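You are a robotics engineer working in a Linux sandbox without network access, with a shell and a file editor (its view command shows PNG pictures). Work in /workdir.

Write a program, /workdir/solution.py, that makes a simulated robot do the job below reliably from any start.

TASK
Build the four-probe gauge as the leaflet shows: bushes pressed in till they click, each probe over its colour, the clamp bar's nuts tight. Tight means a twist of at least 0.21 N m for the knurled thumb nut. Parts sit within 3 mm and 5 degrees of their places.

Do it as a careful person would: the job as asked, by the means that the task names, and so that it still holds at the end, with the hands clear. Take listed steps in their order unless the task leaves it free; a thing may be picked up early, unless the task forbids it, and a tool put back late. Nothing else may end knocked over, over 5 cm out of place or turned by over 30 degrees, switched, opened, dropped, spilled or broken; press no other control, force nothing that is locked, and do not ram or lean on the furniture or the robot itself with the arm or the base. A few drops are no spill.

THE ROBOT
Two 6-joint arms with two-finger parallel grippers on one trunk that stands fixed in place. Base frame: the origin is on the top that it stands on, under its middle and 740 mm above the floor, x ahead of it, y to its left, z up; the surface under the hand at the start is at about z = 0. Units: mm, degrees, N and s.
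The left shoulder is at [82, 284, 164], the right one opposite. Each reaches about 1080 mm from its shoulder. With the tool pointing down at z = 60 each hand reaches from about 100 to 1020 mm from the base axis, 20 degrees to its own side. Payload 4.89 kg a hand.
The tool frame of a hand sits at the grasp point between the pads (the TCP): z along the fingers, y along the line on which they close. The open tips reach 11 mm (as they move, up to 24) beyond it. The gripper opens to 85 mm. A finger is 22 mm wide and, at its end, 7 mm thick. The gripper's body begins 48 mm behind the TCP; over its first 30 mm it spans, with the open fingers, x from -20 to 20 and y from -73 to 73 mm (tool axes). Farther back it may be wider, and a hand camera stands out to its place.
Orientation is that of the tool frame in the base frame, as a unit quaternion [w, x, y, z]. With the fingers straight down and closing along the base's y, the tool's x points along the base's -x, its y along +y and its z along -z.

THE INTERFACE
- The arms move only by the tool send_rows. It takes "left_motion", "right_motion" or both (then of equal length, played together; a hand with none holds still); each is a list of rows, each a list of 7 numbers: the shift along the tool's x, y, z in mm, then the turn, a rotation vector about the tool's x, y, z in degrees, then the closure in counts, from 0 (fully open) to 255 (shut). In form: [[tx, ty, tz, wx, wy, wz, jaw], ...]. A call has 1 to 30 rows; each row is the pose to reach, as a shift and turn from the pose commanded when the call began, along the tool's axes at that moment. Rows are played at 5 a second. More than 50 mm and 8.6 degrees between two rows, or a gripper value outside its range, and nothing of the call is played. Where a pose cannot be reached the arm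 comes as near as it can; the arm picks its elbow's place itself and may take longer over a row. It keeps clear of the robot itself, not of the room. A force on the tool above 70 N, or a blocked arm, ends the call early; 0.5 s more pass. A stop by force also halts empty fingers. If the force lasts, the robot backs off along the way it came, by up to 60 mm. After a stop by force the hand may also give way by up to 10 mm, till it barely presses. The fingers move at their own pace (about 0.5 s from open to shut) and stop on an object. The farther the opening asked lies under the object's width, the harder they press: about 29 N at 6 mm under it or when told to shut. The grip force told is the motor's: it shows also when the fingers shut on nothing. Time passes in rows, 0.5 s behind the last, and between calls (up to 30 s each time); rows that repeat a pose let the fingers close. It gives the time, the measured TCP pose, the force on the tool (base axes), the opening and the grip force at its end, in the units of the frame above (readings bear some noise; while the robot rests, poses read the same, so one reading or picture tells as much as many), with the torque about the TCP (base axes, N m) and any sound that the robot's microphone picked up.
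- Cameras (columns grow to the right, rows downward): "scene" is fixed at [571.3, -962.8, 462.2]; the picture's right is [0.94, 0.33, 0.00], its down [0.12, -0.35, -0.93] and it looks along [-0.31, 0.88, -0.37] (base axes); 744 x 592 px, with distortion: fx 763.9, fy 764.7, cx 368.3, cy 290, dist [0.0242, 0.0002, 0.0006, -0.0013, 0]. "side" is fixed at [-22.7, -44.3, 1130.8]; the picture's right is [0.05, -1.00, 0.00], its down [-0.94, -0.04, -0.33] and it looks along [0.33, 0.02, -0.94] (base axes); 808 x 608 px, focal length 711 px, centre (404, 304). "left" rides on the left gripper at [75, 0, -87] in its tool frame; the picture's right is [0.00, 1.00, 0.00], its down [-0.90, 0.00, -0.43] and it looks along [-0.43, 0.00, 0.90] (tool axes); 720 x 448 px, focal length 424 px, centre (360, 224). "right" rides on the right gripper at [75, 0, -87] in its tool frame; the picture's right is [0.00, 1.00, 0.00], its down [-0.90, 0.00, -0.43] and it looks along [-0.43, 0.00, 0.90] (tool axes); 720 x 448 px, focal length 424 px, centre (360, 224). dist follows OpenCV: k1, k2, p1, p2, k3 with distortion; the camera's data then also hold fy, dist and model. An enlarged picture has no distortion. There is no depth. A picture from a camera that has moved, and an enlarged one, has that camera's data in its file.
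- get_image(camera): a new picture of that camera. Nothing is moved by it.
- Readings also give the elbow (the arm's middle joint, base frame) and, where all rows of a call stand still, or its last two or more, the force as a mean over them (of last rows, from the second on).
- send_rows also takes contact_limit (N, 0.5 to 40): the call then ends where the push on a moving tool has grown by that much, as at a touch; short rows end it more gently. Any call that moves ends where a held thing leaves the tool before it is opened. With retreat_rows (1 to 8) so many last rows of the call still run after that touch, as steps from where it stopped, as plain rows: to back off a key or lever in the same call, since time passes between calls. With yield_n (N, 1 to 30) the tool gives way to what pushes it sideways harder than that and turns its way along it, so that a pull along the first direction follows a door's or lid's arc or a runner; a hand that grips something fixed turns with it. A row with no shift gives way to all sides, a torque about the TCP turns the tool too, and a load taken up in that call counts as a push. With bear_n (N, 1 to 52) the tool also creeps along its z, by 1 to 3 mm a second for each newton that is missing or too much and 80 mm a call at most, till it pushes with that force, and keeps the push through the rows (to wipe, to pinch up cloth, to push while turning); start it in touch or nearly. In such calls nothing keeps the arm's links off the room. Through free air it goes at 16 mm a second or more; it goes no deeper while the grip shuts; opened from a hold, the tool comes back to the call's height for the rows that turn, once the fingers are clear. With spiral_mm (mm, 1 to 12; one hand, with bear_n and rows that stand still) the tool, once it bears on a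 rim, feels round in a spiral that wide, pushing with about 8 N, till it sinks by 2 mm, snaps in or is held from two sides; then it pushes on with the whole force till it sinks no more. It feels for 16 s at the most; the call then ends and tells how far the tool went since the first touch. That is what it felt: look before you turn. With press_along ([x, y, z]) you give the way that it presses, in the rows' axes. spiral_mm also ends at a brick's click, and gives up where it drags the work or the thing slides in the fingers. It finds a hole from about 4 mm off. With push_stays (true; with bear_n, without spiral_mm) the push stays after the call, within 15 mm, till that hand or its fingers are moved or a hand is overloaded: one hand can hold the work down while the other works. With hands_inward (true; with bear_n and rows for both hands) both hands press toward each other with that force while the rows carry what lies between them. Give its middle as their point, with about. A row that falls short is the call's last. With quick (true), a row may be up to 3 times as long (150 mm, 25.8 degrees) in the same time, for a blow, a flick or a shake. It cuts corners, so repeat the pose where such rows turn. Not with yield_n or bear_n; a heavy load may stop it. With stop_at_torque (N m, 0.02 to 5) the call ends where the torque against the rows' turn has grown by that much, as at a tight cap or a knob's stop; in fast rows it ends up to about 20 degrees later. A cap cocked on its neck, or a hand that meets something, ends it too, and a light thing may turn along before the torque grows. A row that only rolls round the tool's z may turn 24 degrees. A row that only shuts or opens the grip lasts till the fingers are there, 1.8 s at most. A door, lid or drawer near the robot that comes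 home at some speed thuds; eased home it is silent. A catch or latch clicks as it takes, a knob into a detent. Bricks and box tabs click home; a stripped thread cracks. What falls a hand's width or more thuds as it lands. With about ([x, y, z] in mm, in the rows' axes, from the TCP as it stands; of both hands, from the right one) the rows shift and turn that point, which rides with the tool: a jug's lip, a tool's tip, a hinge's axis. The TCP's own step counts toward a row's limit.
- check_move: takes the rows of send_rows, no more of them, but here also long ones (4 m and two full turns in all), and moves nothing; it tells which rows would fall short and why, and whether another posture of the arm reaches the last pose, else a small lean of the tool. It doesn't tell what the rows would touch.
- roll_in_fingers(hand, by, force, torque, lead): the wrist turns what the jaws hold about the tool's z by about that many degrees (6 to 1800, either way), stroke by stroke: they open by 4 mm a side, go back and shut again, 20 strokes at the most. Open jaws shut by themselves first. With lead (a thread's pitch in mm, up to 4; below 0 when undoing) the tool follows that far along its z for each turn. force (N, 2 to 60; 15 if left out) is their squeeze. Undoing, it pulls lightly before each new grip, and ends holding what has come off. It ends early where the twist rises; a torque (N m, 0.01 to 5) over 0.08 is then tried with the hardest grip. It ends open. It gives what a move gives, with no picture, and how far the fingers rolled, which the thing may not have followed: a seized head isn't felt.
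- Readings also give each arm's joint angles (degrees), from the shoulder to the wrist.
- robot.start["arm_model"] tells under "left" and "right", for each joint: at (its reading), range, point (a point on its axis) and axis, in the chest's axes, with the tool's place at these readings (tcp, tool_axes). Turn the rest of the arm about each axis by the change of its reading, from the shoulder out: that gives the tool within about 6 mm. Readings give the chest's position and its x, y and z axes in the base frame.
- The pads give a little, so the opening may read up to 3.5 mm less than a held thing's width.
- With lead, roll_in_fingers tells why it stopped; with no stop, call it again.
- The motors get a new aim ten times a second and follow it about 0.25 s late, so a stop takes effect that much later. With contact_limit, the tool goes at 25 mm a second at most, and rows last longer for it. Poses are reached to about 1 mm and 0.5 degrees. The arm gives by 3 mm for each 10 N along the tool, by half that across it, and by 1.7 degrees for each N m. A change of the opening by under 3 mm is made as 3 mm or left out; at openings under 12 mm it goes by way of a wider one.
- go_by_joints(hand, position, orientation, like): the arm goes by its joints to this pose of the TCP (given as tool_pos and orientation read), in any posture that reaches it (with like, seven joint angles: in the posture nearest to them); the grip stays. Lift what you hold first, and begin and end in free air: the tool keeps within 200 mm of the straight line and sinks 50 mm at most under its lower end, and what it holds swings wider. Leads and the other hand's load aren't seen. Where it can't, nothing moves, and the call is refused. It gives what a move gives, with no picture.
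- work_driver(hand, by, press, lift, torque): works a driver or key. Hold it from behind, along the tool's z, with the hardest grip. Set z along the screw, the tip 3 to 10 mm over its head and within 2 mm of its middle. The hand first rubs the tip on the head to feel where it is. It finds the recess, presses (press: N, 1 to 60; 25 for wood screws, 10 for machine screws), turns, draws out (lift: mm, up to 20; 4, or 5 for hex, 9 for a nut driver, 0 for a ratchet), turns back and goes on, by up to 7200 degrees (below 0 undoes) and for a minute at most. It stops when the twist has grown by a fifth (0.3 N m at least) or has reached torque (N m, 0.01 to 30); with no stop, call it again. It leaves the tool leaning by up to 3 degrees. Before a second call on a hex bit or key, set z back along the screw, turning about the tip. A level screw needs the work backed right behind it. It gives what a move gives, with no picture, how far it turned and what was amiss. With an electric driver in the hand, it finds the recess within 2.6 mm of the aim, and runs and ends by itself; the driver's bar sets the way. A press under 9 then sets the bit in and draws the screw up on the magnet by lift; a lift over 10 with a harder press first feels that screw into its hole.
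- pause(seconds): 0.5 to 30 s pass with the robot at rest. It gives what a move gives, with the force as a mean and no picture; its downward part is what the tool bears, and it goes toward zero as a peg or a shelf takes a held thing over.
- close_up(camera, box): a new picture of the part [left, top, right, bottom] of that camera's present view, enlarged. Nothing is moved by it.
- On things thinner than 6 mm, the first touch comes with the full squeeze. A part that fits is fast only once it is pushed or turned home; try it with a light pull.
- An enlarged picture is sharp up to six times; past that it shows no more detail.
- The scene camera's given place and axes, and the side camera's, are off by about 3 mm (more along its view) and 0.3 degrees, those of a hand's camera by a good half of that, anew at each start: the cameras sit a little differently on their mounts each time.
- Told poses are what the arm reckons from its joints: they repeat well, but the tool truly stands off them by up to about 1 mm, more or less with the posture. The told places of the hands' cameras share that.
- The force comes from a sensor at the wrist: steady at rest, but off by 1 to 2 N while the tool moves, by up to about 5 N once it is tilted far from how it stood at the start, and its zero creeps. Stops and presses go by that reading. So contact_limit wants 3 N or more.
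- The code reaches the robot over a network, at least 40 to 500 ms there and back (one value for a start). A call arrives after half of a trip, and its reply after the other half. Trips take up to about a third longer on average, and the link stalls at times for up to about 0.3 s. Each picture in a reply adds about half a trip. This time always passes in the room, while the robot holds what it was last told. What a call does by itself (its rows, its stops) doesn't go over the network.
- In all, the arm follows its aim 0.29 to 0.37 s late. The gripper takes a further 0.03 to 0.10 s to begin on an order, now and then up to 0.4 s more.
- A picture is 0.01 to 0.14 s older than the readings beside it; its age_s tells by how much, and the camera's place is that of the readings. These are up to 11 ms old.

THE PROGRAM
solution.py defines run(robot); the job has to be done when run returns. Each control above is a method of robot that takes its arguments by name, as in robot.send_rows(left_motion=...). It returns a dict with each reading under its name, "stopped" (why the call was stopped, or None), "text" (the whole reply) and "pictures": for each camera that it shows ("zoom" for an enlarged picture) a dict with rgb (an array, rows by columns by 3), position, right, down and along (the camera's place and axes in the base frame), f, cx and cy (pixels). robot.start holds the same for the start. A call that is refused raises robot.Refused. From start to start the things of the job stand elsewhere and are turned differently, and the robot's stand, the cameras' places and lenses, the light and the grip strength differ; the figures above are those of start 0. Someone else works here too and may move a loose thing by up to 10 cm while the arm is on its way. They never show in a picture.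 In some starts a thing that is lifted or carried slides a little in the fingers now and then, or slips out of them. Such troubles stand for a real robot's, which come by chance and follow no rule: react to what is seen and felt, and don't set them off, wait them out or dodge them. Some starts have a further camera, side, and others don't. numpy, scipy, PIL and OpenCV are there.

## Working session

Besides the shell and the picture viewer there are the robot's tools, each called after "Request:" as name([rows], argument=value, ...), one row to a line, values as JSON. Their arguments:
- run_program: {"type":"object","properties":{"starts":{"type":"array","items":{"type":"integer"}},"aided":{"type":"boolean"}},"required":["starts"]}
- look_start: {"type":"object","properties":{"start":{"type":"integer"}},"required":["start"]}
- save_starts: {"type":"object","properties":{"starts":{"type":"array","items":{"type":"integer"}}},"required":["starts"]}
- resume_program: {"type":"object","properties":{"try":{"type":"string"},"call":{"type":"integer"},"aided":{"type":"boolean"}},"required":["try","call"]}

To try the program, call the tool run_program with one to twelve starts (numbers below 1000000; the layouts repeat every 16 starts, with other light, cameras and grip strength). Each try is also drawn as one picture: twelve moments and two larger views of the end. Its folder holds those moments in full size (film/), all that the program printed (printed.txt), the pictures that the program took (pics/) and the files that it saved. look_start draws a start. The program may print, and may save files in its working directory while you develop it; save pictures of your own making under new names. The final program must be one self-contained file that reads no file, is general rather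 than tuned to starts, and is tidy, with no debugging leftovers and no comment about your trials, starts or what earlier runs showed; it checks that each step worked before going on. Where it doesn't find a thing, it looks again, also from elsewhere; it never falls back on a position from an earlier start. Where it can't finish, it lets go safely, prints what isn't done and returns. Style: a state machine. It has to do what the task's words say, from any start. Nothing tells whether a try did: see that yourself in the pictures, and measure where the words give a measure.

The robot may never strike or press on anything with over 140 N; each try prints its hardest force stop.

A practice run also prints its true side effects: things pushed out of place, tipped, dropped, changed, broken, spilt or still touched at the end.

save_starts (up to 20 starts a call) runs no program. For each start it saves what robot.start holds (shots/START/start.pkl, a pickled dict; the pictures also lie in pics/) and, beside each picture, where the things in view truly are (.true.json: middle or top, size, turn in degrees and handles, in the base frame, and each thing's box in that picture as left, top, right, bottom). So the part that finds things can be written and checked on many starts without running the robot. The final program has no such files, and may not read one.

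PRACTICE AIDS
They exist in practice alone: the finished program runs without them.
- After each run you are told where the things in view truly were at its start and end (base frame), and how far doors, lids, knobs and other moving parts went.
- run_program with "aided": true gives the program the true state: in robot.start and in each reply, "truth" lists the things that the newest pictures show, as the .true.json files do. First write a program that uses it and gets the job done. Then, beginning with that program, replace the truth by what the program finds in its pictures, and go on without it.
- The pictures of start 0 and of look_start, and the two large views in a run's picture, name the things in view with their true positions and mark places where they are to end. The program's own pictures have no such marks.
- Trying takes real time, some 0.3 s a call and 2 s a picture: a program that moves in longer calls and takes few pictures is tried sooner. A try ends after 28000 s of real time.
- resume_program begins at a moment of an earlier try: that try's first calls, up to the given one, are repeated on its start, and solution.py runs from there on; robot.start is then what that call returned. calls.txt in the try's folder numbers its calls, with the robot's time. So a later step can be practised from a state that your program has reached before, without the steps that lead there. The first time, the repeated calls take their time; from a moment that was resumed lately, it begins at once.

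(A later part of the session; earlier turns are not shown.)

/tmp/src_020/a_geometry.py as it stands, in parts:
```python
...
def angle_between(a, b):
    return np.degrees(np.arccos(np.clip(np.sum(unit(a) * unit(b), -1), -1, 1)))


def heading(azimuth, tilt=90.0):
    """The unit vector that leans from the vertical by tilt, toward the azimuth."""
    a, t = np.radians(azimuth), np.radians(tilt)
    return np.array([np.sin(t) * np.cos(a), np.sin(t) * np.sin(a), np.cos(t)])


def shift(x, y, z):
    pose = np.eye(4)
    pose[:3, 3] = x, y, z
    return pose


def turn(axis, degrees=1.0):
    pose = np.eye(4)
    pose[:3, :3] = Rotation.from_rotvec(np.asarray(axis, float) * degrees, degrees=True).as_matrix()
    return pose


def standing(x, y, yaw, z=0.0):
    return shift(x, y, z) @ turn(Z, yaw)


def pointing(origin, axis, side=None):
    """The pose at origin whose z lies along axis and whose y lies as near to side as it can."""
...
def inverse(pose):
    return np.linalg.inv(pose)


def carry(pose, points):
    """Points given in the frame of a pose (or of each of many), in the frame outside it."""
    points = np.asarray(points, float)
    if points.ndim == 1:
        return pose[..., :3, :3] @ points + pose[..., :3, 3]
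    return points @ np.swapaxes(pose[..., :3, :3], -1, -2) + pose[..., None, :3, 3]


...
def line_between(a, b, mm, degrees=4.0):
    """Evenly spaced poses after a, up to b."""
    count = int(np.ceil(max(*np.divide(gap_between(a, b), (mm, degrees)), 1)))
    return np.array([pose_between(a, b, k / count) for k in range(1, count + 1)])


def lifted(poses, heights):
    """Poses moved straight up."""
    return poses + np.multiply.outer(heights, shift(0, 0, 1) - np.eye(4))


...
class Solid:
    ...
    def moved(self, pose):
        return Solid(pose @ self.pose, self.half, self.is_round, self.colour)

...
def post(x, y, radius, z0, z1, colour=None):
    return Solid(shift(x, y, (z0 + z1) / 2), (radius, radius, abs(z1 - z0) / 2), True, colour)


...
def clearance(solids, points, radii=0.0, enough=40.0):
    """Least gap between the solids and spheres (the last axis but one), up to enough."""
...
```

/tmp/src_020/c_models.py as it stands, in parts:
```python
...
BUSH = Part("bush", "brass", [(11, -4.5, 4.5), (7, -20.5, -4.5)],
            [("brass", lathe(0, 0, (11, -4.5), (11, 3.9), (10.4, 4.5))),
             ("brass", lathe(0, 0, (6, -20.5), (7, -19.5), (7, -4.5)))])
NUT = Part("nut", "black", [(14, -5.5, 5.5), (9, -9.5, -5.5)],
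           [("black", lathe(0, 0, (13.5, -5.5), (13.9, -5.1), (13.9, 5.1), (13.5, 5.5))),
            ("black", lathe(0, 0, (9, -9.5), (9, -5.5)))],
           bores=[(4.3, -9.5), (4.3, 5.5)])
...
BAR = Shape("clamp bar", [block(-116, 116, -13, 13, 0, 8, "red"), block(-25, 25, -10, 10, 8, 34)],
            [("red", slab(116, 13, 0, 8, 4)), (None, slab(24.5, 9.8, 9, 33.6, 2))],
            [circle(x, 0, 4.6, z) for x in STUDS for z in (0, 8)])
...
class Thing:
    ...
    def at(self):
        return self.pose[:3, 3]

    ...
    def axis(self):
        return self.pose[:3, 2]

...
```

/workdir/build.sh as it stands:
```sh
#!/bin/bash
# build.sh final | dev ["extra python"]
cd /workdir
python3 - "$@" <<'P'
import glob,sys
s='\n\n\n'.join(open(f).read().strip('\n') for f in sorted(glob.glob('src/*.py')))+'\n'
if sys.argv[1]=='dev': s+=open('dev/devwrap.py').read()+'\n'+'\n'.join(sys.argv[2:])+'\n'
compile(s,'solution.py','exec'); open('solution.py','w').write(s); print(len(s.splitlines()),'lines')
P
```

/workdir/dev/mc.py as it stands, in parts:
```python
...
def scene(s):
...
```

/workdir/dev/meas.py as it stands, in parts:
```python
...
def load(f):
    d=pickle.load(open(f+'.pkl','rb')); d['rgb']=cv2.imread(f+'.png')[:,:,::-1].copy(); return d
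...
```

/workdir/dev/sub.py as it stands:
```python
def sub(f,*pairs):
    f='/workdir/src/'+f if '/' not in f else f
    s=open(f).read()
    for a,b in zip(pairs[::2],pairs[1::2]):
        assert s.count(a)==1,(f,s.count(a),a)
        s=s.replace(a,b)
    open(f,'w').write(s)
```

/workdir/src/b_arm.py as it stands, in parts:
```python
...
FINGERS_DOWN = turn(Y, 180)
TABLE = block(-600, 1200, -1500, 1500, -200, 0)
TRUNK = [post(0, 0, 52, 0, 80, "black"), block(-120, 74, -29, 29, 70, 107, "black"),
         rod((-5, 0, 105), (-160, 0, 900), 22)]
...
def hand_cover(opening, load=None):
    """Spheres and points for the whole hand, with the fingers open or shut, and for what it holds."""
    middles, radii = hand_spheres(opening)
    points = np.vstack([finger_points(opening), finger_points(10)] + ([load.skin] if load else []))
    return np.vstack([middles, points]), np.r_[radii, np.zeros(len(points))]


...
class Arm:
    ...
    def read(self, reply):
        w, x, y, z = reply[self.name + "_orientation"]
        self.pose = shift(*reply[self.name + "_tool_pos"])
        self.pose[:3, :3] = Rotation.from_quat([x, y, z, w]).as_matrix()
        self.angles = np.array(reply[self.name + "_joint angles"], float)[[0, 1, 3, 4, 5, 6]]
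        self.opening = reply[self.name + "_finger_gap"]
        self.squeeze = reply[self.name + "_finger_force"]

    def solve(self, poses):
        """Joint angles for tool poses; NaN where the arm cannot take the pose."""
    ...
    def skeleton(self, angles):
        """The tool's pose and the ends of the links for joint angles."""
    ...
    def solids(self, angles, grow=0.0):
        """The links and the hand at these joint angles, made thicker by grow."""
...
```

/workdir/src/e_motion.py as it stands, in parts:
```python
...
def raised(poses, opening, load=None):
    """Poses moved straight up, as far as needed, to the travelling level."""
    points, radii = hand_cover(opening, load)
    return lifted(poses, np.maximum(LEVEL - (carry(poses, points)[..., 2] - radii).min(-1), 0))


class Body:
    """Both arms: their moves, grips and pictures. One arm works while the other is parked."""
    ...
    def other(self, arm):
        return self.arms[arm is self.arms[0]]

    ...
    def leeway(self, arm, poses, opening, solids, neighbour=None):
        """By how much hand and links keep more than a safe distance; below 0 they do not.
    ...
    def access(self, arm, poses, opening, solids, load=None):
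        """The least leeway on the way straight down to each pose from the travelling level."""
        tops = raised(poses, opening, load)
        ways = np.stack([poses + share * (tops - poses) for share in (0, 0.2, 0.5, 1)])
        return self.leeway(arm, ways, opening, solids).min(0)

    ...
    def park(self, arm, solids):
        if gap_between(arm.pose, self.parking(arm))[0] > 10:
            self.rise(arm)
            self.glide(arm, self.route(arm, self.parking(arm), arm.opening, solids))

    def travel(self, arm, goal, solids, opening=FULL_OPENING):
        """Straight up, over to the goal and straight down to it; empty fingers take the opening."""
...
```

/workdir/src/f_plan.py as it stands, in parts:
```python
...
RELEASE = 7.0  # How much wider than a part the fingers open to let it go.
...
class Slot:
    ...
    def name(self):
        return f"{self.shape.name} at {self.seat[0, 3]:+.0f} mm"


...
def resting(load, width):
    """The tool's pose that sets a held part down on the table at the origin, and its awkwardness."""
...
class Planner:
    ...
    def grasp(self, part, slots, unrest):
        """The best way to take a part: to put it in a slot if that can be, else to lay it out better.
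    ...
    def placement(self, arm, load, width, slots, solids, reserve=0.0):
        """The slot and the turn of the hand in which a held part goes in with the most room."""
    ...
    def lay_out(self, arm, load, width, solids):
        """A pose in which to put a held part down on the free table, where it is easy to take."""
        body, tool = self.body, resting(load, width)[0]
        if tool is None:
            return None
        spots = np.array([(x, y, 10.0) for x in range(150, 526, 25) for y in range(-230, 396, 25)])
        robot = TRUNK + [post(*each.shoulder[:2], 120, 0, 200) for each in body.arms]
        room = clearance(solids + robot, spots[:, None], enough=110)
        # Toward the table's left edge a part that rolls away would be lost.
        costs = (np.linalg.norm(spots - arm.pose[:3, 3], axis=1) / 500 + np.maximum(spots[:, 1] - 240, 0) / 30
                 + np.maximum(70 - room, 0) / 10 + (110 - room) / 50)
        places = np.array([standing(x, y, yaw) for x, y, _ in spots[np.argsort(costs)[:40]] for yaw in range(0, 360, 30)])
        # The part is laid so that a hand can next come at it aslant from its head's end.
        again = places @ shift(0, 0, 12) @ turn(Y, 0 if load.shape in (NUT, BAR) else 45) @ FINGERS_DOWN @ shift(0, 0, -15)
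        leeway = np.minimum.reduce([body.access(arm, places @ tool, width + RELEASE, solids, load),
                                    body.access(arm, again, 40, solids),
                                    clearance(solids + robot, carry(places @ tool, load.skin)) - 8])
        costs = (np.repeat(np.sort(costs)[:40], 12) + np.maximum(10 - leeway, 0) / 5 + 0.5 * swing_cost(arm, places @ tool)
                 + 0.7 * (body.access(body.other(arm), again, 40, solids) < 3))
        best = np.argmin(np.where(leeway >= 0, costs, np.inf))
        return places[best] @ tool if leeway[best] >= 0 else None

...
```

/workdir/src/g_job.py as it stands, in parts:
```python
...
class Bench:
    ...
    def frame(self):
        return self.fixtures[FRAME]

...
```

```bash
cd /workdir && export OMP_NUM_THREADS=1 OPENBLAS_NUM_THREADS=1 && cat > dev/mcpath.py <<'E'
"""kinematic dry run of picks, lay-outs and carries. usage: mcpath.py start..."""
import sys; A=sys.argv[1:]; sys.argv=sys.argv[:1]
exec(open('/workdir/dev/mc.py').read())
TR=[]
def play(self,arm,poses,**o):
    TR.extend(poses); arm.pose=arm.commanded=poses[-1]; a=arm.solve(arm.pose)
    if np.isnan(a[0]): print('   unreachable pose',arm.pose[:3,3])
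    else: arm.angles=a
    arm.opening=arm.jaw if not arm.load else arm.opening
Body.play=play
def carry_report(job,arm,goal,label):
    TR.clear(); t=time.time(); solids=job.bench.solids(); p0=arm.pose
    job.body.travel(arm,goal,solids); t=time.time()-t
    P=np.array(TR); P=P[[k for k in range(len(P)) if True]]
    P=np.concatenate([line_between(a,b,5) for a,b in zip([p0]+list(P[:-1]),P)])
    low=carry(P,arm.load.skin)[...,2].min(-1); pts,rad=hand_cover(arm.opening,arm.load)
    gap=clearance(solids+[TABLE],carry(P,pts),rad); lee=job.body.leeway(arm,P,arm.opening,solids)
    mid=(np.linalg.norm(P[:,:2,3]-p0[:2,3],axis=1)>5)&(np.linalg.norm(P[:,:2,3]-goal[:2,3],axis=1)>5)
    if not mid.any(): mid[:]=True
    return f'{label} rows {len(TR)} z {np.median(low[mid]):.0f}/{low.max():.0f} gap {gap[mid].min():.0f} lee {lee.min():.0f} ymax {P[:,1,3].max():.0f} {t:.1f}s'
for s in map(int,A):
    job=scene(s); b=job.bench; body=job.body; P=job.planner
    for slot in b.slots:
        part=next((p for p in b.loose if p.shape is slot.shape),None)
        out=f'{s} {slot.shape.name:12s}'
        for rep in range(4) if part else ():
            t=time.time(); g=P.grasp(part,[slot],0); out+=f' [{time.time()-t:.0f}s]'
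            if not g: out+=' NO GRASP'; b.loose.remove(part); break
            arm=g.arm; body.park(body.other(arm),b.solids())
            arm.pose=arm.commanded=lifted(g.pose,40); arm.angles=arm.solve(arm.pose); arm.load=g.load; arm.opening=arm.jaw=g.width; b.loose.remove(part)
            if g.direct:
                plan=P.placement(arm,arm.load,g.width,[slot],b.solids())
                goal=raised(lifted(b.frame.pose@plan.seat@inverse(arm.load.pose),slot.stroke+14),arm.opening,arm.load)
                out+=' '+carry_report(job,arm,goal,'in '+arm.name[0]); arm.load=None; break
            rest=P.lay_out(arm,arm.load,g.width,b.solids())
            out+=' '+carry_report(job,arm,lifted(rest,20),f'LAY {arm.name[0]} {rest[:2,3].round()}')
            part=arm.load.moved(rest); arm.load=None; arm.pose=arm.commanded=raised(rest,40); arm.angles=arm.solve(arm.pose)
            if part.shape.kind in('bush','probe') and part.axis[2]<0.9:
                tilt=75.5 if part.shape is BUSH else np.degrees(np.arccos(5/(-part.shape.tip-15)))
                pose=pointing((*part.at[:2],0),heading(np.degrees(np.arctan2(part.axis[1],part.axis[0])),tilt)); part.pose=lifted(pose,-carry(pose,part.shape.skin)[:,2].min())
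            b.loose.append(part); out+='\n                '
        print(out,flush=True)
        slot.filled=slot.done=True; slot.sunk=slot.travel
E
(timeout 550 python3 dev/mcpath.py 0 1 2 3 4 5 6 7 > /tmp/mp1.txt 2>&1 & timeout 550 python3 dev/mcpath.py 8 9 10 11 12 13 14 15 > /tmp/mp2.txt 2>&1; wait); wc -l /tmp/mp?.txt; head -45 /tmp/mp1.txt; echo; grep -h "LAY\|NO GR\|unreach\|Error\|Trouble" /tmp/mp1.txt /tmp/mp2.txt | tail -n +6
```

```text
  113 /tmp/mp1.txt
  112 /tmp/mp2.txt
  225 total
0 bush         [0s] in l rows 26 z 120/162 gap 27 lee 16 ymax 350 0.6s
0 bush         [2s] in l rows 15 z 158/164 gap 25 lee 16 ymax 116 0.1s
0 bush         [2s] LAY l [172.   1.] rows 26 z 154/158 gap 23 lee 13 ymax 57 0.2s
                 [0s] in r rows 22 z 121/162 gap 31 lee 16 ymax -16 0.2s
0 bush         [2s] in l rows 17 z 79/159 gap 25 lee 16 ymax 179 0.2s
0 red probe    [2s] LAY l [534. 222.] rows 26 z 158/160 gap 21 lee 16 ymax 222 0.1s
                 [0s] in l rows 27 z 167/188 gap 5 lee 16 ymax 231 1.0s
0 yellow probe [2s] in l rows 19 z 108/161 gap 23 lee 16 ymax 253 0.1s
0 green probe  [5s] LAY l [523. 221.] rows 27 z 138/169 gap 6 lee 2 ymax 221 0.2s
                 [0s] in l rows 29 z 237/332 gap 13 lee 16 ymax 225 3.4s
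0 blue probe   [2s] in l rows 17 z 75/161 gap 26 lee 16 ymax 205 0.1s
0 clamp bar    [0s] in r rows 34 z 159/166 gap 25 lee 16 ymax -85 1.3s
0 nut          [1s] in r rows 17 z 164/179 gap 26 lee 16 ymax 15 0.1s
0 nut          [1s] in r rows 16 z 109/164 gap 25 lee 16 ymax -185 0.1s
1 bush         [3s] LAY l [144. -55.] rows 24 z 135/155 gap 24 lee 16 ymax 31 0.1s
                 [0s] in r rows 26 z 129/159 gap 40 lee 16 ymax -44 0.2s
1 bush         [1s] in l rows 19 z 154/162 gap 23 lee 16 ymax 239 0.1s
1 bush         [2s] in l rows 13 z 140/161 gap 30 lee 16 ymax 78 0.1s
1 bush         [1s] in l rows 16 z 116/164 gap 30 lee 16 ymax 258 0.1s
1 red probe    [3s] LAY l [166.  -3.] rows 47 z 119/148 gap 26 lee 16 ymax 208 0.4s
                 [0s] in r rows 23 z 122/158 gap 40 lee 16 ymax 4 0.3s
1 yellow probe [2s] in l rows 19 z 137/161 gap 21 lee 16 ymax 249 0.1s
1 green probe  [2s] LAY l [174.  -6.] rows 23 z 63/65 gap 40 lee 16 ymax 146 0.2s
                 [0s] in r rows 22 z 118/158 gap 40 lee 16 ymax 4 0.3s
1 blue probe   [2s] in l rows 14 z 136/163 gap 25 lee 16 ymax 201 0.1s
1 clamp bar    [0s] in r rows 31 z 153/162 gap 24 lee 16 ymax -90 1.0s
1 nut          [1s] LAY r [159.  25.] rows 25 z 131/164 gap 25 lee 9 ymax 25 0.2s
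                 [0s] in l rows 14 z 124/163 gap 26 lee 16 ymax 19 0.1s
1 nut          [0s] in r rows 23 z 83/159 gap 24 lee 16 ymax 1 0.4s
2 bush         [2s] LAY l [375. -53.] rows 15 z 58/58 gap 40 lee 16 ymax 54 0.0s
                 [0s] in r rows 27 z 158/167 gap 40 lee 16 ymax -18 0.3s
2 bush         [1s] in l rows 15 z 94/158 gap 25 lee 16 ymax 147 0.1s
2 bush         [1s] in l rows 19 z 88/159 gap 24 lee 16 ymax 241 0.1s
2 bush         [2s] in l rows 15 z 99/161 gap 31 lee 16 ymax 119 0.1s
2 red probe    [2s] LAY l [148. 145.] rows 37 z 67/68 gap 40 lee 16 ymax 328 0.2s
                 [0s] in l rows 21 z 115/172 gap 40 lee 4 ymax 146 0.5s
2 yellow probe [2s] in l rows 19 z 110/160 gap 31 lee 16 ymax 252 0.1s
2 green probe  [0s] in l rows 27 z 91/158 gap 26 lee 16 ymax 352 0.5s
2 blue probe   [2s] in l rows 18 z 74/161 gap 26 lee 16 ymax 204 0.1s
2 clamp bar    [0s] in r rows 36 z 147/161 gap 24 lee 16 ymax -74 1.1s
2 nut          [2s] in r rows 17 z 93/159 gap 24 lee 16 ymax 34 0.2s
2 nut          [0s] in r rows 14 z 127/163 gap 25 lee 16 ymax -176 0.1s
3 bush         [2s] in l rows 18 z 69/160 gap 40 lee 16 ymax 291 0.1s
3 bush         [2s] LAY l [525. 235.] rows 46 z 91/127 gap 25 lee 16 ymax 235 0.7s
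                 [0s] in l rows 31 z 163/200 gap 12 lee 16 ymax 251 0.3s

1 green probe  [2s] LAY l [174.  -6.] rows 23 z 63/65 gap 40 lee 16 ymax 146 0.2s
1 nut          [1s] LAY r [159.  25.] rows 25 z 131/164 gap 25 lee 9 ymax 25 0.2s
2 bush         [2s] LAY l [375. -53.] rows 15 z 58/58 gap 40 lee 16 ymax 54 0.0s
2 red probe    [2s] LAY l [148. 145.] rows 37 z 67/68 gap 40 lee 16 ymax 328 0.2s
3 bush         [2s] LAY l [525. 235.] rows 46 z 91/127 gap 25 lee 16 ymax 235 0.7s
3 green probe  [4s] LAY l [531. 250.] rows 26 z 104/135 gap 21 lee 16 ymax 250 0.1s
4 bush         [9s] LAY l [463. 268.] rows 35 z 70/75 gap 31 lee 11 ymax 268 0.3s
4 green probe  [2s] LAY l [520. 248.] rows 20 z 66/72 gap 27 lee 16 ymax 298 0.1s
4 nut          [1s] LAY r [234.  20.] rows 26 z 155/178 gap 27 lee 16 ymax 20 0.2s
5 red probe    [1s] LAY l [529. 271.] rows 33 z 102/120 gap 23 lee 16 ymax 272 0.2s
5 green probe  [1s] LAY l [527. 269.] rows 34 z 152/158 gap 7 lee 3 ymax 269 0.5s
6 bush         [4s] LAY l [134. 120.] rows 28 z 70/72 gap 28 lee 14 ymax 387 0.3s
6 green probe  [2s] LAY l [150. 139.] rows 17 z 63/64 gap 26 lee 16 ymax 139 0.1s
6 nut          [1s] LAY r [199. -80.] rows 17 z 64/66 gap 35 lee 16 ymax -80 0.1s
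                 [26s] LAY r [210. -37.] rows 27 z 68/75 gap 40 lee 16 ymax -37 0.5s
                 [2s] LAY r [208. -41.] rows 22 z 69/72 gap 40 lee 8 ymax -32 0.3s
7 red probe    [7s] LAY l [519. 163.] rows 20 z 63/69 gap 28 lee 16 ymax 163 0.1s
7 green probe  [1s] LAY l [503. 215.] rows 46 z 69/91 gap 27 lee 16 ymax 215 0.6s
7 nut          [3s] LAY r [168. -20.] rows 33 z 120/167 gap 28 lee 16 ymax -20 0.3s
                 [2s] LAY r [164.   3.] rows 23 z 65/68 gap 40 lee 16 ymax 3 0.2s
8 bush         [1s] LAY l [149. 120.] rows 41 z 58/58 gap 36 lee 16 ymax 275 0.3s
8 red probe    [2s] LAY l [152. 163.] rows 23 z 70/113 gap 30 lee 16 ymax 237 0.1s
8 green probe  [3s] LAY l [150. 168.] rows 41 z 65/68 gap 40 lee 16 ymax 168 0.6s
9 green probe  [4s] LAY l [142. 120.] rows 21 z 73/89 gap 26 lee 16 ymax 126 0.1s
10 bush         [2s] LAY l [152. 120.] rows 41 z 58/58 gap 39 lee 16 ymax 120 0.4s
10 bush         [3s] LAY l [125. 120.] rows 57 z 63/68 gap 40 lee 13 ymax 329 0.6s
10 red probe    [1s] LAY l [150. 120.] rows 57 z 104/108 gap 27 lee 16 ymax 337 0.7s
10 green probe  [1s] LAY l [525. 245.] rows 34 z 59/59 gap 40 lee 16 ymax 250 0.2s
10 nut          [3s] LAY r [ 263. -155.] rows 22 z 67/70 gap 40 lee 16 ymax -155 0.2s
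11 bush         [1s] LAY l [147.  22.] rows 31 z 59/60 gap 29 lee 10 ymax 304 0.2s
11 red probe    [2s] LAY l [175.  -4.] rows 18 z 65/67 gap 40 lee 16 ymax 189 0.1s
11 nut          [4s] LAY r [ 150. -140.] rows 30 z 87/104 gap 25 lee 14 ymax -140 0.2s
                 [3s] LAY r [ 150. -139.] rows 25 z 68/71 gap 40 lee 12 ymax -139 0.2s
12 green probe  [4s] LAY l [446. 222.] rows 27 z 68/78 gap 24 lee 16 ymax 222 0.2s
13 bush         [1s] LAY l [149.  69.] rows 50 z 80/80 gap 23 lee 16 ymax 69 0.6s
13 bush         [1s] LAY l [152. 169.] rows 20 z 63/67 gap 29 lee 16 ymax 169 0.1s
13 red probe    [3s] LAY l [151.  96.] rows 24 z 66/68 gap 40 lee 16 ymax 182 0.1s
14 bush         [4s] LAY l [131. 120.] rows 53 z 71/80 gap 40 lee 15 ymax 333 0.6s
14 green probe  [1s] LAY l [524. 221.] rows 47 z 66/68 gap 22 lee 16 ymax 221 0.5s
14 nut          [4s] LAY r [492. 208.] rows 33 z 131/158 gap 23 lee 16 ymax 208 1.3s
                 [5s] LAY l [500. 195.] rows 13 z 50/58 gap 21 lee 16 ymax 195 0.0s
                 [4s] LAY l [500. 195.] rows 13 z 48/58 gap 21 lee 16 ymax 195 0.0s
                 [4s] LAY l [500. 195.] rows 13 z 48/58 gap 21 lee 16 ymax 195 0.0s
15 green probe  [2s] LAY l [526. 218.] rows 21 z 99/109 gap 24 lee 16 ymax 248 0.1s
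```

```bash
cd /workdir && export OMP_NUM_THREADS=1 OPENBLAS_NUM_THREADS=1 && python3 - <<'E'
s=open('dev/mcpath.py').read()
s=s.replace("out+=f' [{time.time()-t:.0f}s]'","out+=f' [{time.time()-t:.0f}s tilt {angle_between(part.axis,Z):.0f} z {part.at[2]:.1f}'+(f' cost {g.cost:.1f} w {g.width:.0f} lean {angle_between(g.load.axis,-Z):.0f} tool {angle_between(g.pose[:3,2],-Z):.0f}]' if g else ']')")
open('dev/mcpath.py','w').write(s)
E
(timeout 550 python3 dev/mcpath.py 14 6 > /tmp/mp1.txt 2>&1 & timeout 550 python3 dev/mcpath.py 7 11 > /tmp/mp2.txt 2>&1; wait); cat /tmp/mp?.txt | grep -A4 " nut" | cut -c1-150
```

```text
14 nut          [1s tilt 3 z 18.1 cost 0.1 w 28 lean 3 tool 0] in r rows 14 z 133/160 gap 25 lee 16 ymax -99 0.1s
14 nut          [4s tilt 153 z 11.4 cost 10.0 w 28 lean 143 tool 10] LAY r [492. 208.] rows 33 z 131/158 gap 23 lee 16 ymax 208 1.3s
                 [5s tilt 90 z 18.8 cost 9.1 w 28 lean 90 tool 0] LAY l [500. 195.] rows 13 z 50/58 gap 21 lee 16 ymax 195 0.0s
                 [4s tilt 90 z 14.8 cost 9.1 w 28 lean 90 tool 0] LAY l [500. 195.] rows 13 z 48/58 gap 21 lee 16 ymax 195 0.0s
                 [4s tilt 90 z 14.8 cost 9.1 w 28 lean 90 tool 0] LAY l [500. 195.] rows 13 z 48/58 gap 21 lee 16 ymax 195 0.0s
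                
--
6 nut          [1s tilt 2 z 13.9 cost 1.6 w 28 lean 2 tool 1] in r rows 20 z 168/178 gap 26 lee 16 ymax 62 0.1s
6 nut          [1s tilt 169 z 6.1 cost 17.8 w 28 lean 161 tool 12] LAY r [199. -80.] rows 17 z 64/66 gap 35 lee 16 ymax -80 0.1s
                 [26s tilt 180 z 6.3 cost 11.3 w 28 lean 140 tool 40] LAY r [210. -37.] rows 27 z 68/75 gap 40 lee 16 ymax -37 0.4s
                 [2s tilt 90 z 17.7 cost 5.6 w 28 lean 80 tool 10] LAY r [208. -41.] rows 22 z 69/72 gap 40 lee 8 ymax -32 0.3s
                 [0s tilt 20 z 13.2 cost 0.2 w 28 lean 10 tool 10] in r rows 14 z 136/158 gap 24 lee 16 ymax -57 0.1s
7 bush         [1s tilt 76 z 11.8 cost 4.2 w 22 lean 66 tool 15] in l rows 29 z 86/186 gap 40 lee 16 ymax 167 0.4s
--
7 nut          [1s tilt 3 z 18.0 cost 0.1 w 28 lean 3 tool 0] in r rows 13 z 152/160 gap 24 lee 16 ymax -177 0.1s
7 nut          [3s tilt 139 z 7.3 cost 11.2 w 28 lean 139 tool 8] LAY r [168. -20.] rows 33 z 120/167 gap 28 lee 16 ymax -20 0.3s
                 [2s tilt 90 z 17.6 cost 5.6 w 28 lean 80 tool 10] LAY r [164.   3.] rows 23 z 65/68 gap 40 lee 16 ymax 3 0.2s
                 [0s tilt 20 z 13.2 cost 0.4 w 28 lean 20 tool 0] in r rows 16 z 119/159 gap 24 lee 16 ymax 15 0.1s
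11 bush         [1s tilt 76 z 11.9 cost 5.3 w 22 lean 96 tool 20] LAY l [147.  22.] rows 31 z 59/60 gap 29 lee 10 ymax 304 0.2s
                 [0s tilt 76 z 11.8 cost 2.7 w 22 lean 45 tool 30] in l rows 21 z 162/184 gap 40 lee 16 ymax 15 0.2s
--
11 nut          [0s tilt 2 z 18.0 cost 0.5 w 28 lean 12 tool 10] in r rows 23 z 71/161 gap 20 lee 14 ymax 32 0.3s
11 nut          [4s tilt 145 z 20.5 cost 10.1 w 28 lean 148 tool 13] LAY r [ 150. -140.] rows 30 z 87/104 gap 25 lee 14 ymax -140 0.2s
                 [3s tilt 90 z 14.8 cost 6.3 w 28 lean 80 tool 16] LAY r [ 150. -139.] rows 25 z 68/71 gap 40 lee 12 ymax -139 0.1s
                 [0s tilt 20 z 13.2 cost 0.4 w 28 lean 20 tool 0] in r rows 13 z 141/162 gap 26 lee 16 ymax -157 0.1s
```

```bash
cd /workdir && export OMP_NUM_THREADS=1 OPENBLAS_NUM_THREADS=1 && python3 - <<'E'
exec(open('/workdir/dev/sub.py').read())
sub('f_plan.py',
"""        # Toward the table's left edge a part that rolls away would be lost.
        costs = (np.linalg.norm(spots - arm.pose[:3, 3], axis=1) / 500 + np.maximum(spots[:, 1] - 240, 0) / 30
                 + np.maximum(70 - room, 0) / 10 + (110 - room) / 50)
""",
"""        # Under the shelf the arms have little room, and at the left edge a part that rolls is lost.
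        costs = (np.linalg.norm(spots - arm.pose[:3, 3], axis=1) / 500 + np.maximum(70 - room, 0) / 10
                 + (110 - room) / 50 + np.maximum(spots[:, :2] - (450, 240), 0).sum(1) / 30)
""",
"""        # The part is laid so that a hand can next come at it aslant from its head's end.
        again = places @ shift(0, 0, 12) @ turn(Y, 0 if load.shape in (NUT, BAR) else 45) @ FINGERS_DOWN @ shift(0, 0, -15)
""",
"""        # A part is laid on its side so that a hand can next come at it aslant from its head's end.
        slant = 45 if load.moved(tool).axis[2] < 0.9 else 0
        again = places @ shift(0, 0, 12) @ turn(Y, slant) @ FINGERS_DOWN @ shift(0, 0, -15)
""")
E
(timeout 550 python3 dev/mcpath.py 0 1 2 3 4 5 6 7 > /tmp/mp1.txt 2>&1 & timeout 550 python3 dev/mcpath.py 8 9 10 11 12 13 14 15 > /tmp/mp2.txt 2>&1; wait); grep -h -A1 "LAY\|NO GR\|unreach\|Error\|Trouble" /tmp/mp1.txt /tmp/mp2.txt | grep "LAY\|^   " | sed 's/  */ /g;s/cost.*\] LAY/LAY/;s/cost.*\] in/in/' | cut -c1-110
```

```text
0 bush [2s tilt 99 z 7.8 LAY l [172. 1.] rows 26 z 154/158 gap 23 lee 13 ymax 57 0.2s
 [0s tilt 76 z 11.9 in r rows 22 z 121/162 gap 31 lee 16 ymax -16 0.2s
0 red probe [2s tilt 82 z 18.8 LAY l [181. -12.] rows 24 z 143/158 gap 27 lee 16 ymax 148 0.1s
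 [0s tilt 82 z 10.8 in r rows 21 z 130/164 gap 39 lee 16 ymax 4 0.5s
0 green probe [5s tilt 84 z 18.2 LAY l [176. -7.] rows 34 z 59/61 gap 40 lee 16 ymax 178 0.4s
 [0s tilt 83 z 10.6 in r rows 23 z 127/160 gap 40 lee 16 ymax -13 0.3s
1 bush [2s tilt 75 z 11.8 LAY l [144. -55.] rows 24 z 135/155 gap 24 lee 16 ymax 31 0.1s
 [0s tilt 76 z 11.9 in r rows 26 z 129/159 gap 40 lee 16 ymax -44 0.2s
1 red probe [3s tilt 80 z 18.6 LAY l [166. -3.] rows 47 z 119/148 gap 26 lee 16 ymax 208 0.5s
 [0s tilt 82 z 10.8 in r rows 23 z 122/158 gap 40 lee 16 ymax 4 0.3s
1 green probe [2s tilt 95 z 10.2 LAY l [174. -6.] rows 23 z 63/65 gap 40 lee 16 ymax 146 0.2s
 [0s tilt 83 z 10.6 in r rows 22 z 118/158 gap 40 lee 16 ymax 4 0.3s
1 nut [1s tilt 48 z 14.2 LAY r [159. 25.] rows 25 z 131/164 gap 25 lee 9 ymax 25 0.2s
 [0s tilt 20 z 12.8 in l rows 14 z 124/163 gap 26 lee 16 ymax 19 0.1s
2 bush [2s tilt 90 z 11.2 LAY l [375. -53.] rows 15 z 58/58 gap 40 lee 16 ymax 54 0.0s
 [0s tilt 76 z 11.9 in r rows 27 z 158/167 gap 40 lee 16 ymax -18 0.3s
2 red probe [1s tilt 84 z 9.5 LAY l [148. 145.] rows 37 z 67/68 gap 40 lee 16 ymax 328 0.2s
 [0s tilt 82 z 10.9 in l rows 21 z 115/172 gap 40 lee 4 ymax 146 0.5s
3 bush [2s tilt 76 z 7.5 LAY l [ 330. -171.] rows 23 z 104/107 gap 28 lee 7 ymax 15 0.1s
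 [0s tilt 76 z 11.9 in r rows 22 z 149/181 gap 32 lee 16 ymax -51 0.3s
3 green probe [4s tilt 84 z 17.2 LAY l [ 269. -160.] rows 29 z 104/124 gap 27 lee 15 ymax 147 0.2s
 [0s tilt 83 z 10.7 in r rows 23 z 109/164 gap 40 lee 16 ymax -34 0.4s
4 bush [8s tilt 177 z -2.6 LAY l [463. 268.] rows 35 z 70/75 gap 31 lee 11 ymax 268 0.3s
 [0s tilt 76 z 11.9 in l rows 22 z 115/168 gap 26 lee 16 ymax 237 0.3s
4 green probe [2s tilt 77 z 23.9 LAY l [450. 225.] rows 19 z 97/112 gap 29 lee 16 ymax 297 0.1s
 [0s tilt 83 z 10.7 in l rows 33 z 110/158 gap 26 lee 16 ymax 233 0.4s
4 nut [1s tilt 44 z 11.1 LAY r [234. 20.] rows 26 z 155/178 gap 27 lee 16 ymax 20 0.2s
 [0s tilt 20 z 12.8 in l rows 16 z 161/163 gap 25 lee 10 ymax 20 0.1s
5 red probe [1s tilt 77 z 23.1 LAY l [453. 244.] rows 39 z 113/122 gap 29 lee 8 ymax 256 0.2s
 [0s tilt 82 z 10.8 in l rows 42 z 111/158 gap 26 lee 16 ymax 253 0.4s
5 green probe [1s tilt 94 z 10.2 LAY l [449. 243.] rows 49 z 147/149 gap 25 lee 16 ymax 243 0.5s
 [0s tilt 83 z 10.6 in l rows 31 z 127/158 gap 22 lee 7 ymax 256 0.3s
6 bush [4s tilt 178 z 9.2 LAY l [134. 120.] rows 28 z 70/72 gap 28 lee 14 ymax 387 0.3s
 [0s tilt 76 z 11.9 in l rows 21 z 139/165 gap 27 lee 16 ymax 121 0.3s
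6 green probe [2s tilt 84 z 17.6 LAY l [150. 139.] rows 17 z 63/64 gap 26 lee 16 ymax 139 0.1s
 [0s tilt 83 z 10.7 in l rows 22 z 78/158 gap 40 lee 16 ymax 132 0.6s
6 nut [1s tilt 169 z 6.1 LAY r [ 175. -155.] rows 19 z 59/59 gap 40 lee 16 ymax -155 0.1s
 [24s tilt 180 z 6.3 LAY r [215. -87.] rows 29 z 65/74 gap 40 lee 16 ymax -87 0.3s
 [0s tilt 90 z 17.7 in r rows 26 z 157/162 gap 23 lee 16 ymax -118 0.3s
7 red probe [7s tilt 84 z 17.3 LAY l [168. 1.] rows 20 z 61/61 gap 40 lee 16 ymax 144 0.1s
 [0s tilt 82 z 10.9 in r rows 22 z 115/166 gap 40 lee 16 ymax 0 0.3s
7 green probe [1s tilt 96 z 9.8 LAY l [144. 95.] rows 27 z 78/128 gap 22 lee 16 ymax 95 0.3s
 [0s tilt 83 z 10.7 in l rows 20 z 141/199 gap 40 lee 16 ymax 95 0.5s
7 nut [3s tilt 139 z 7.3 LAY r [235. 13.] rows 38 z 122/183 gap 24 lee 16 ymax 13 0.3s
 [2s tilt 90 z 17.6 LAY r [164. 3.] rows 25 z 74/87 gap 29 lee 16 ymax 35 0.3s
 [0s tilt 20 z 13.2 in r rows 16 z 119/159 gap 24 lee 16 ymax 15 0.1s
8 bush [1s tilt 76 z 11.8 LAY l [149. 120.] rows 41 z 58/58 gap 36 lee 16 ymax 275 0.3s
 [0s tilt 76 z 11.9 in l rows 20 z 95/171 gap 38 lee 16 ymax 120 0.2s
8 red probe [2s tilt 82 z 18.3 LAY l [152. 163.] rows 23 z 70/113 gap 30 lee 16 ymax 237 0.1s
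 [0s tilt 82 z 10.9 in l rows 25 z 85/161 gap 23 lee 16 ymax 133 0.6s
8 green probe [3s tilt 81 z 18.2 LAY l [150. 168.] rows 41 z 65/68 gap 40 lee 16 ymax 168 0.6s
 [0s tilt 83 z 10.7 in l rows 22 z 112/161 gap 27 lee 16 ymax 132 0.6s
9 green probe [4s tilt 94 z 9.3 LAY l [142. 120.] rows 21 z 73/89 gap 26 lee 16 ymax 126 0.1s
 [0s tilt 83 z 10.7 in l rows 24 z 151/206 gap 40 lee 16 ymax 120 0.4s
10 bush [2s tilt 77 z 6.7 LAY l [152. 120.] rows 41 z 58/58 gap 39 lee 16 ymax 120 0.4s
 [0s tilt 76 z 11.9 in l rows 20 z 113/165 gap 32 lee 16 ymax 120 0.4s
10 bush [3s tilt 178 z 1.5 LAY l [125. 120.] rows 57 z 63/68 gap 40 lee 13 ymax 329 0.6s
 [1s tilt 76 z 11.9 in l rows 19 z 148/191 gap 37 lee 16 ymax 120 0.3s
10 red probe [1s tilt 88 z 6.0 LAY l [150. 120.] rows 57 z 104/108 gap 27 lee 16 ymax 337 0.7s
 [0s tilt 82 z 10.9 in l rows 27 z 157/189 gap 40 lee 16 ymax 120 0.4s
10 green probe [1s tilt 87 z 6.6 LAY l [ 400. -130.] rows 23 z 74/88 gap 22 lee 16 ymax 250 0.1s
 [0s tilt 83 z 10.7 in r rows 28 z 108/158 gap 34 lee 16 ymax -10 0.4s
10 nut [3s tilt 143 z 20.8 LAY r [ 262. -130.] rows 36 z 67/68 gap 40 lee 16 ymax -130 0.3s
 [2s tilt 90 z 14.8 LAY r [ 234. -130.] rows 25 z 90/96 gap 24 lee 16 ymax -115 0.4s
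 [0s tilt 20 z 13.2 in r rows 13 z 136/159 gap 24 lee 16 ymax 1 0.1s
11 bush [1s tilt 76 z 11.9 LAY l [147. 22.] rows 31 z 59/60 gap 29 lee 10 ymax 304 0.2s
 [0s tilt 76 z 11.8 in l rows 21 z 162/184 gap 40 lee 16 ymax 15 0.2s
11 red probe [2s tilt 81 z 11.2 LAY l [175. -4.] rows 18 z 65/67 gap 40 lee 16 ymax 189 0.1s
 [0s tilt 82 z 10.8 in r rows 24 z 139/172 gap 32 lee 16 ymax 44 0.4s
11 nut [8s tilt 145 z 20.5 LAY r [ 149. -136.] rows 27 z 66/70 gap 24 lee 16 ymax -136 0.2s
 [33s tilt 180 z 9.7 LAY l [132. 120.] rows 37 z 186/240 gap 40 lee -1 ymax 120 0.6s
 [2s tilt 90 z 18.0 LAY l [134. 120.] rows 32 z 157/158 gap 40 lee 3 ymax 128 0.2s
 [0s tilt 20 z 13.2 in l rows 17 z 154/179 gap 26 lee 16 ymax 120 0.1s
12 green probe [4s tilt 99 z 6.7 LAY l [446. 222.] rows 27 z 68/78 gap 24 lee 16 ymax 222 0.2s
 [0s tilt 83 z 10.6 in l rows 31 z 138/168 gap 23 lee 4 ymax 256 0.4s
13 bush [1s tilt 89 z 8.0 LAY l [149. 69.] rows 50 z 80/80 gap 23 lee 16 ymax 69 0.5s
 [0s tilt 76 z 11.8 in l rows 21 z 118/172 gap 40 lee 16 ymax 80 0.3s
13 bush [1s tilt 76 z 11.9 LAY l [152. 169.] rows 20 z 63/67 gap 29 lee 16 ymax 169 0.1s
 [0s tilt 76 z 11.8 in l rows 20 z 109/171 gap 40 lee 12 ymax 164 0.3s
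13 red probe [3s tilt 82 z 18.4 LAY l [151. 96.] rows 24 z 66/68 gap 40 lee 16 ymax 182 0.1s
 [0s tilt 82 z 10.9 in l rows 21 z 94/158 gap 40 lee 14 ymax 100 0.4s
14 bush [4s tilt 178 z 7.8 LAY l [131. 120.] rows 53 z 71/80 gap 40 lee 15 ymax 333 0.5s
 [0s tilt 76 z 11.9 in l rows 26 z 122/172 gap 40 lee 16 ymax 120 0.3s
14 green probe [1s tilt 84 z 9.7 LAY l [151. 69.] rows 23 z 64/66 gap 28 lee 16 ymax 69 0.3s
 [0s tilt 83 z 10.7 in l rows 23 z 131/184 gap 40 lee 16 ymax 65 0.5s
 out+=' '+carry_report(job,arm,lifted(rest,20),f'LAY {arm.name[0]} {rest[:2,3].round()}')
 ~~~~~~~~~~~~^^^^^^^^^^^^^^^^^^^^^^^^^^^^^^^^^^^^^^^^^^^^^^^^^^^^^^^^^^^^^^^^^^^
 raise Trouble(f"no way is free for the {arm.name} arm")
```

```bash
cd /workdir && export OMP_NUM_THREADS=1 OPENBLAS_NUM_THREADS=1 && cat > /tmp/c3.py <<'E'
import sys; sys.argv=['x','14']
try: exec(open('/workdir/dev/mcpath.py').read())
except Trouble:
    print(out); print('rest',rest[:3,3],rest[:3,2],'from',arm.pose[:3,3],arm.pose[:3,2],arm.name)
    goal=raised(lifted(rest,20),arm.opening,arm.load); top=raised(arm.commanded,arm.opening,arm.load)
    print(arm.solve(top),arm.solve(goal),arm.angles)
    st,en=arm.solve(top),arm.solve(goal)
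    poses=arm.skeleton(st+np.linspace(0,1,20)[:,None]*(en-st))[0]
    print(poses[:,:3,3].round()); print(body.leeway(arm,poses,arm.opening,b.solids()))
E
python3 /tmp/c3.py | tail -32
```

```text
14 bush         [2s tilt 2 z 30.7 cost 0.2 w 22 lean 2 tool 2] in l rows 16 z 101/161 gap 25 lee 16 ymax 211 0.1s
14 red probe    [0s tilt 82 z 11.3 cost 3.8 w 18 lean 21 tool 61] in l rows 21 z 133/187 gap 40 lee 16 ymax 211 0.5s
14 yellow probe [2s tilt 1 z 81.4 cost 0.2 w 18 lean 1 tool 0] in l rows 20 z 110/160 gap 30 lee 16 ymax 252 0.1s
14 green probe  [1s tilt 84 z 9.7 cost 5.1 w 18 lean 84 tool 0] LAY l [151.  69.] rows 23 z 64/66 gap 28 lee 16 ymax 69 0.3s
                 [0s tilt 83 z 10.7 cost 2.3 w 18 lean 33 tool 50] in l rows 23 z 131/184 gap 40 lee 16 ymax 65 0.5s
14 blue probe   [2s tilt 2 z 74.0 cost 0.2 w 18 lean 2 tool 0] in l rows 15 z 97/160 gap 26 lee 16 ymax 205 0.1s
14 clamp bar    [0s tilt 0 z 20.0 cost 0.1 w 50 lean 0 tool 0] in r rows 19 z 112/161 gap 24 lee 16 ymax -74 0.3s
14 nut          [1s tilt 3 z 18.1 cost 0.1 w 28 lean 3 tool 0] in r rows 14 z 133/160 gap 25 lee 16 ymax -99 0.1s
14 nut          [4s tilt 153 z 11.4 cost 10.0 w 28 lean 143 tool 10]
rest [136.68 102.69  24.16] [ 0.69 -0.4  -0.6 ] from [ 405.73 -444.73   67.49] [ 0.17 -0.02 -0.98] right
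[-29.72 -27.04 137.19 119.41  86.22 -22.01] [ 85.97  24.15  92.28  86.34 135.84 -51.06] [-29.72 -12.09 149.79 146.97  86.22 -22.01]
[[ 406. -445.  185.]
 [ 410. -422.  187.]
 [ 414. -398.  188.]
 [ 417. -373.  189.]
 [ 418. -347.  190.]
 [ 419. -321.  191.]
 [ 417. -293.  192.]
 [ 414. -264.  193.]
 [ 409. -234.  193.]
 [ 401. -203.  194.]
 [ 391. -171.  194.]
 [ 378. -138.  194.]
 [ 362. -105.  194.]
 [ 342.  -72.  193.]
 [ 318.  -39.  192.]
 [ 290.   -7.  191.]
 [ 258.   24.  189.]
 [ 222.   53.  187.]
 [ 182.   79.  185.]
 [ 137.  103.  181.]]
[ 16.    16.    16.    16.    16.    16.    16.    16.    16.    16.    16.    16.    16.    16.    16.    -2.51 -47.28 -55.6  -15.97   2.13]
```

```bash
cd /workdir && export OMP_NUM_THREADS=1 OPENBLAS_NUM_THREADS=1 && python3 - <<'E'
exec(open('/workdir/dev/sub.py').read())
sub('f_plan.py',
"""                 + (110 - room) / 50 + np.maximum(spots[:, :2] - (450, 240), 0).sum(1) / 30)
""",
"""                 + (110 - room) / 50 + np.maximum(spots[:, :2] - (450, 240), 0).sum(1) / 30
                 + np.maximum(-arm.side * spots[:, 1] - 20, 0) / 60 + 0.3 * body.chance.random(len(spots)))
""")
E
(timeout 550 python3 dev/mcpath.py 0 1 2 3 4 5 6 7 > /tmp/mp1.txt 2>&1 & timeout 550 python3 dev/mcpath.py 8 9 10 11 12 13 14 15 > /tmp/mp2.txt 2>&1; wait); grep -h "LAY\|NO GR\|unreach\|Error\|Trouble" /tmp/mp1.txt /tmp/mp2.txt | sed 's/  */ /g;s/\[[0-9]*s tilt.*\] LAY/LAY/;s/rows.*gap/gap/;s/ymax.*//' | tr '\n' ';'; ./build.sh dev
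```

```text
0 bush LAY l [172. 1.] gap 23 lee 13 ;0 red probe LAY l [181. -12.] gap 27 lee 16 ;0 green probe LAY l [152. 120.] gap 40 lee 16 ;1 bush LAY l [144. -5.] gap 22 lee 16 ;1 red probe LAY l [166. -3.] gap 26 lee 16 ;1 green probe LAY l [149. -6.] gap 40 lee 16 ;1 nut LAY r [159. 25.] gap 25 lee 9 ;2 bush LAY l [374. -7.] gap 40 lee 16 ;2 red probe LAY l [148. 145.] gap 40 lee 16 ;3 bush LAY l [440. 245.] gap 32 lee 16 ;3 green probe LAY l [458. 242.] gap 24 lee 16 ;4 bush LAY l [463. 268.] gap 22 lee 11 ;4 green probe LAY l [450. 225.] gap 29 lee 16 ;4 nut LAY r [234. 20.] gap 27 lee 16 ;5 red probe LAY l [453. 244.] gap 29 lee 8 ;5 green probe LAY l [449. 243.] gap 25 lee 16 ;6 bush LAY l [134. 120.] gap 30 lee 14 ;6 green probe LAY l [150. 139.] gap 26 lee 16 ;6 nut LAY r [ 175. -130.] gap 40 lee 16 ; LAY r [215. -87.] gap 30 lee 16 ;7 red probe LAY l [168. 1.] gap 40 lee 16 ;7 green probe LAY l [144. 95.] gap 22 lee 16 ;7 nut LAY r [235. 13.] gap 24 lee 16 ; LAY r [164. 3.] gap 40 lee 16 ;8 bush LAY l [149. 120.] gap 36 lee 16 ;8 red probe LAY l [152. 163.] gap 30 lee 16 ;8 green probe LAY l [175. 193.] gap 40 lee 16 ;9 green probe LAY l [142. 120.] gap 26 lee 16 ;10 bush LAY l [152. 120.] gap 39 lee 16 ;10 bush LAY l [125. 120.] gap 40 lee 13 ;10 red probe LAY l [150. 120.] gap 27 lee 16 ;10 green probe LAY l [475. 220.] gap 40 lee 16 ;10 nut LAY r [ 262. -130.] gap 38 lee 16 ; LAY r [ 209. -130.] gap 28 lee 16 ;11 bush LAY l [147. 22.] gap 29 lee 10 ;11 red probe LAY l [175. -4.] gap 40 lee 16 ;11 nut LAY r [ 149. -136.] gap 22 lee 16 ; LAY l [132. 120.] gap 40 lee 3 ; LAY l [134. 120.] gap 40 lee 13 ;12 green probe LAY l [446. 222.] gap 24 lee 16 ;13 bush LAY l [149. 94.] gap 22 lee 16 ;13 bush LAY l [152. 169.] gap 29 lee 16 ;13 red probe LAY l [152. 145.]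 gap 40 lee 16 ;14 bush LAY l [131. 120.] gap 40 lee 15 ;14 green probe LAY l [151. 144.] gap 32 lee 16 ; out+=' '+carry_report(job,arm,lifted(rest,20),f'LAY {arm.name[0]} {rest[:2,3].round()}'); raise Trouble(f"no way is free for the {arm.name} arm");x.Trouble: no way is free for the right arm;2171 lines
```

```bash
cd /workdir && export OMP_NUM_THREADS=1 OPENBLAS_NUM_THREADS=1 && cat > /tmp/c3.py <<'E'
import sys; sys.argv=['x','14']
try: exec(open('/workdir/dev/mcpath.py').read())
except Trouble:
    print('rest',rest[:3,3],rest[:3,2],'from',arm.pose[:3,3],arm.pose[:3,2],arm.name)
    load,width,solids=arm.load,g.width,b.solids(); tool=resting(load,width)[0]
    spots = np.array([(x, y, 10.0) for x in range(150, 526, 25) for y in range(-230, 396, 25)])
    robot = TRUNK + [post(*each.shoulder[:2], 120, 0, 200) for each in body.arms]
    room = clearance(solids + robot, spots[:, None], enough=110)
    costs = (np.linalg.norm(spots - arm.pose[:3, 3], axis=1) / 500 + np.maximum(70 - room, 0) / 10
                 + (110 - room) / 50 + np.maximum(spots[:, :2] - (450, 240), 0).sum(1) / 30
                 + np.maximum(-arm.side * spots[:, 1] - 20, 0) / 60)
    for k in np.argsort(costs)[:60:2]:
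        places=np.array([standing(*spots[k,:2],yaw) for yaw in range(0,360,30)])
        again = places @ shift(0, 0, 12) @ turn(Y, 45) @ FINGERS_DOWN @ shift(0, 0, -15)
        a1=body.access(arm, places @ tool, width + RELEASE, solids, load); a2=body.access(arm, again, 40, solids)
        print(spots[k,:2],f'{costs[k]:.1f} room {room[k]:.0f}',(a1>0).sum(),(a2>0).sum(),((a1>0)&(a2>0)).sum())
    print(load.moved(tool).axis, tool[:3,2])
E
python3 /tmp/c3.py | tail -32
```

```text
rest [136.68 102.69  24.16] [ 0.69 -0.4  -0.6 ] from [ 405.73 -444.73   67.49] [ 0.17 -0.02 -0.98] right
[ 150. -230.] 1.2 room 83 2 4 0
[175.  20.] 1.8 room 71 2 3 0
[150.  45.] 2.1 room 82 2 2 0
[ 175. -230.] 2.4 room 62 3 3 0
[ 325. -180.] 2.7 room 58 1 2 0
[ 400. -155.] 2.8 room 58 1 1 0
[200.  20.] 2.8 room 61 1 2 0
[ 400. -180.] 3.1 room 56 1 2 0
[150.  95.] 3.1 room 77 2 3 1
[175.  45.] 3.5 room 60 1 2 0
[150. 120.] 3.6 room 77 1 3 0
[ 250. -180.] 3.8 room 50 2 3 0
[150.  -5.] 3.9 room 53 2 2 0
[ 325. -155.] 4.3 room 46 1 1 0
[ 200. -205.] 4.5 room 45 2 2 0
[175.  -5.] 4.6 room 47 2 2 0
[ 400. -205.] 4.7 room 42 0 1 0
[175.  70.] 4.9 room 52 1 2 0
[ 375. -205.] 5.0 room 39 1 1 0
[ 300. -155.] 5.1 room 40 1 2 0
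[200.  -5.] 5.3 room 40 1 2 0
[300.  20.] 5.3 room 40 0 2 0
[150. 220.] 5.4 room 76 0 0 0
[475. 170.] 5.5 room 69 1 1 0
[ 150. -180.] 5.7 room 36 0 0 0
[425.  -5.] 5.7 room 36 1 1 0
[ 425. -155.] 5.8 room 33 0 3 0
[ 275. -155.] 5.8 room 33 1 2 0
[ 175. -180.] 5.9 room 33 1 1 0
[ 300. -205.] 6.0 room 31 0 3 0
[ 1. -0.  0.] [ 0.8 -0.  -0.6]
```

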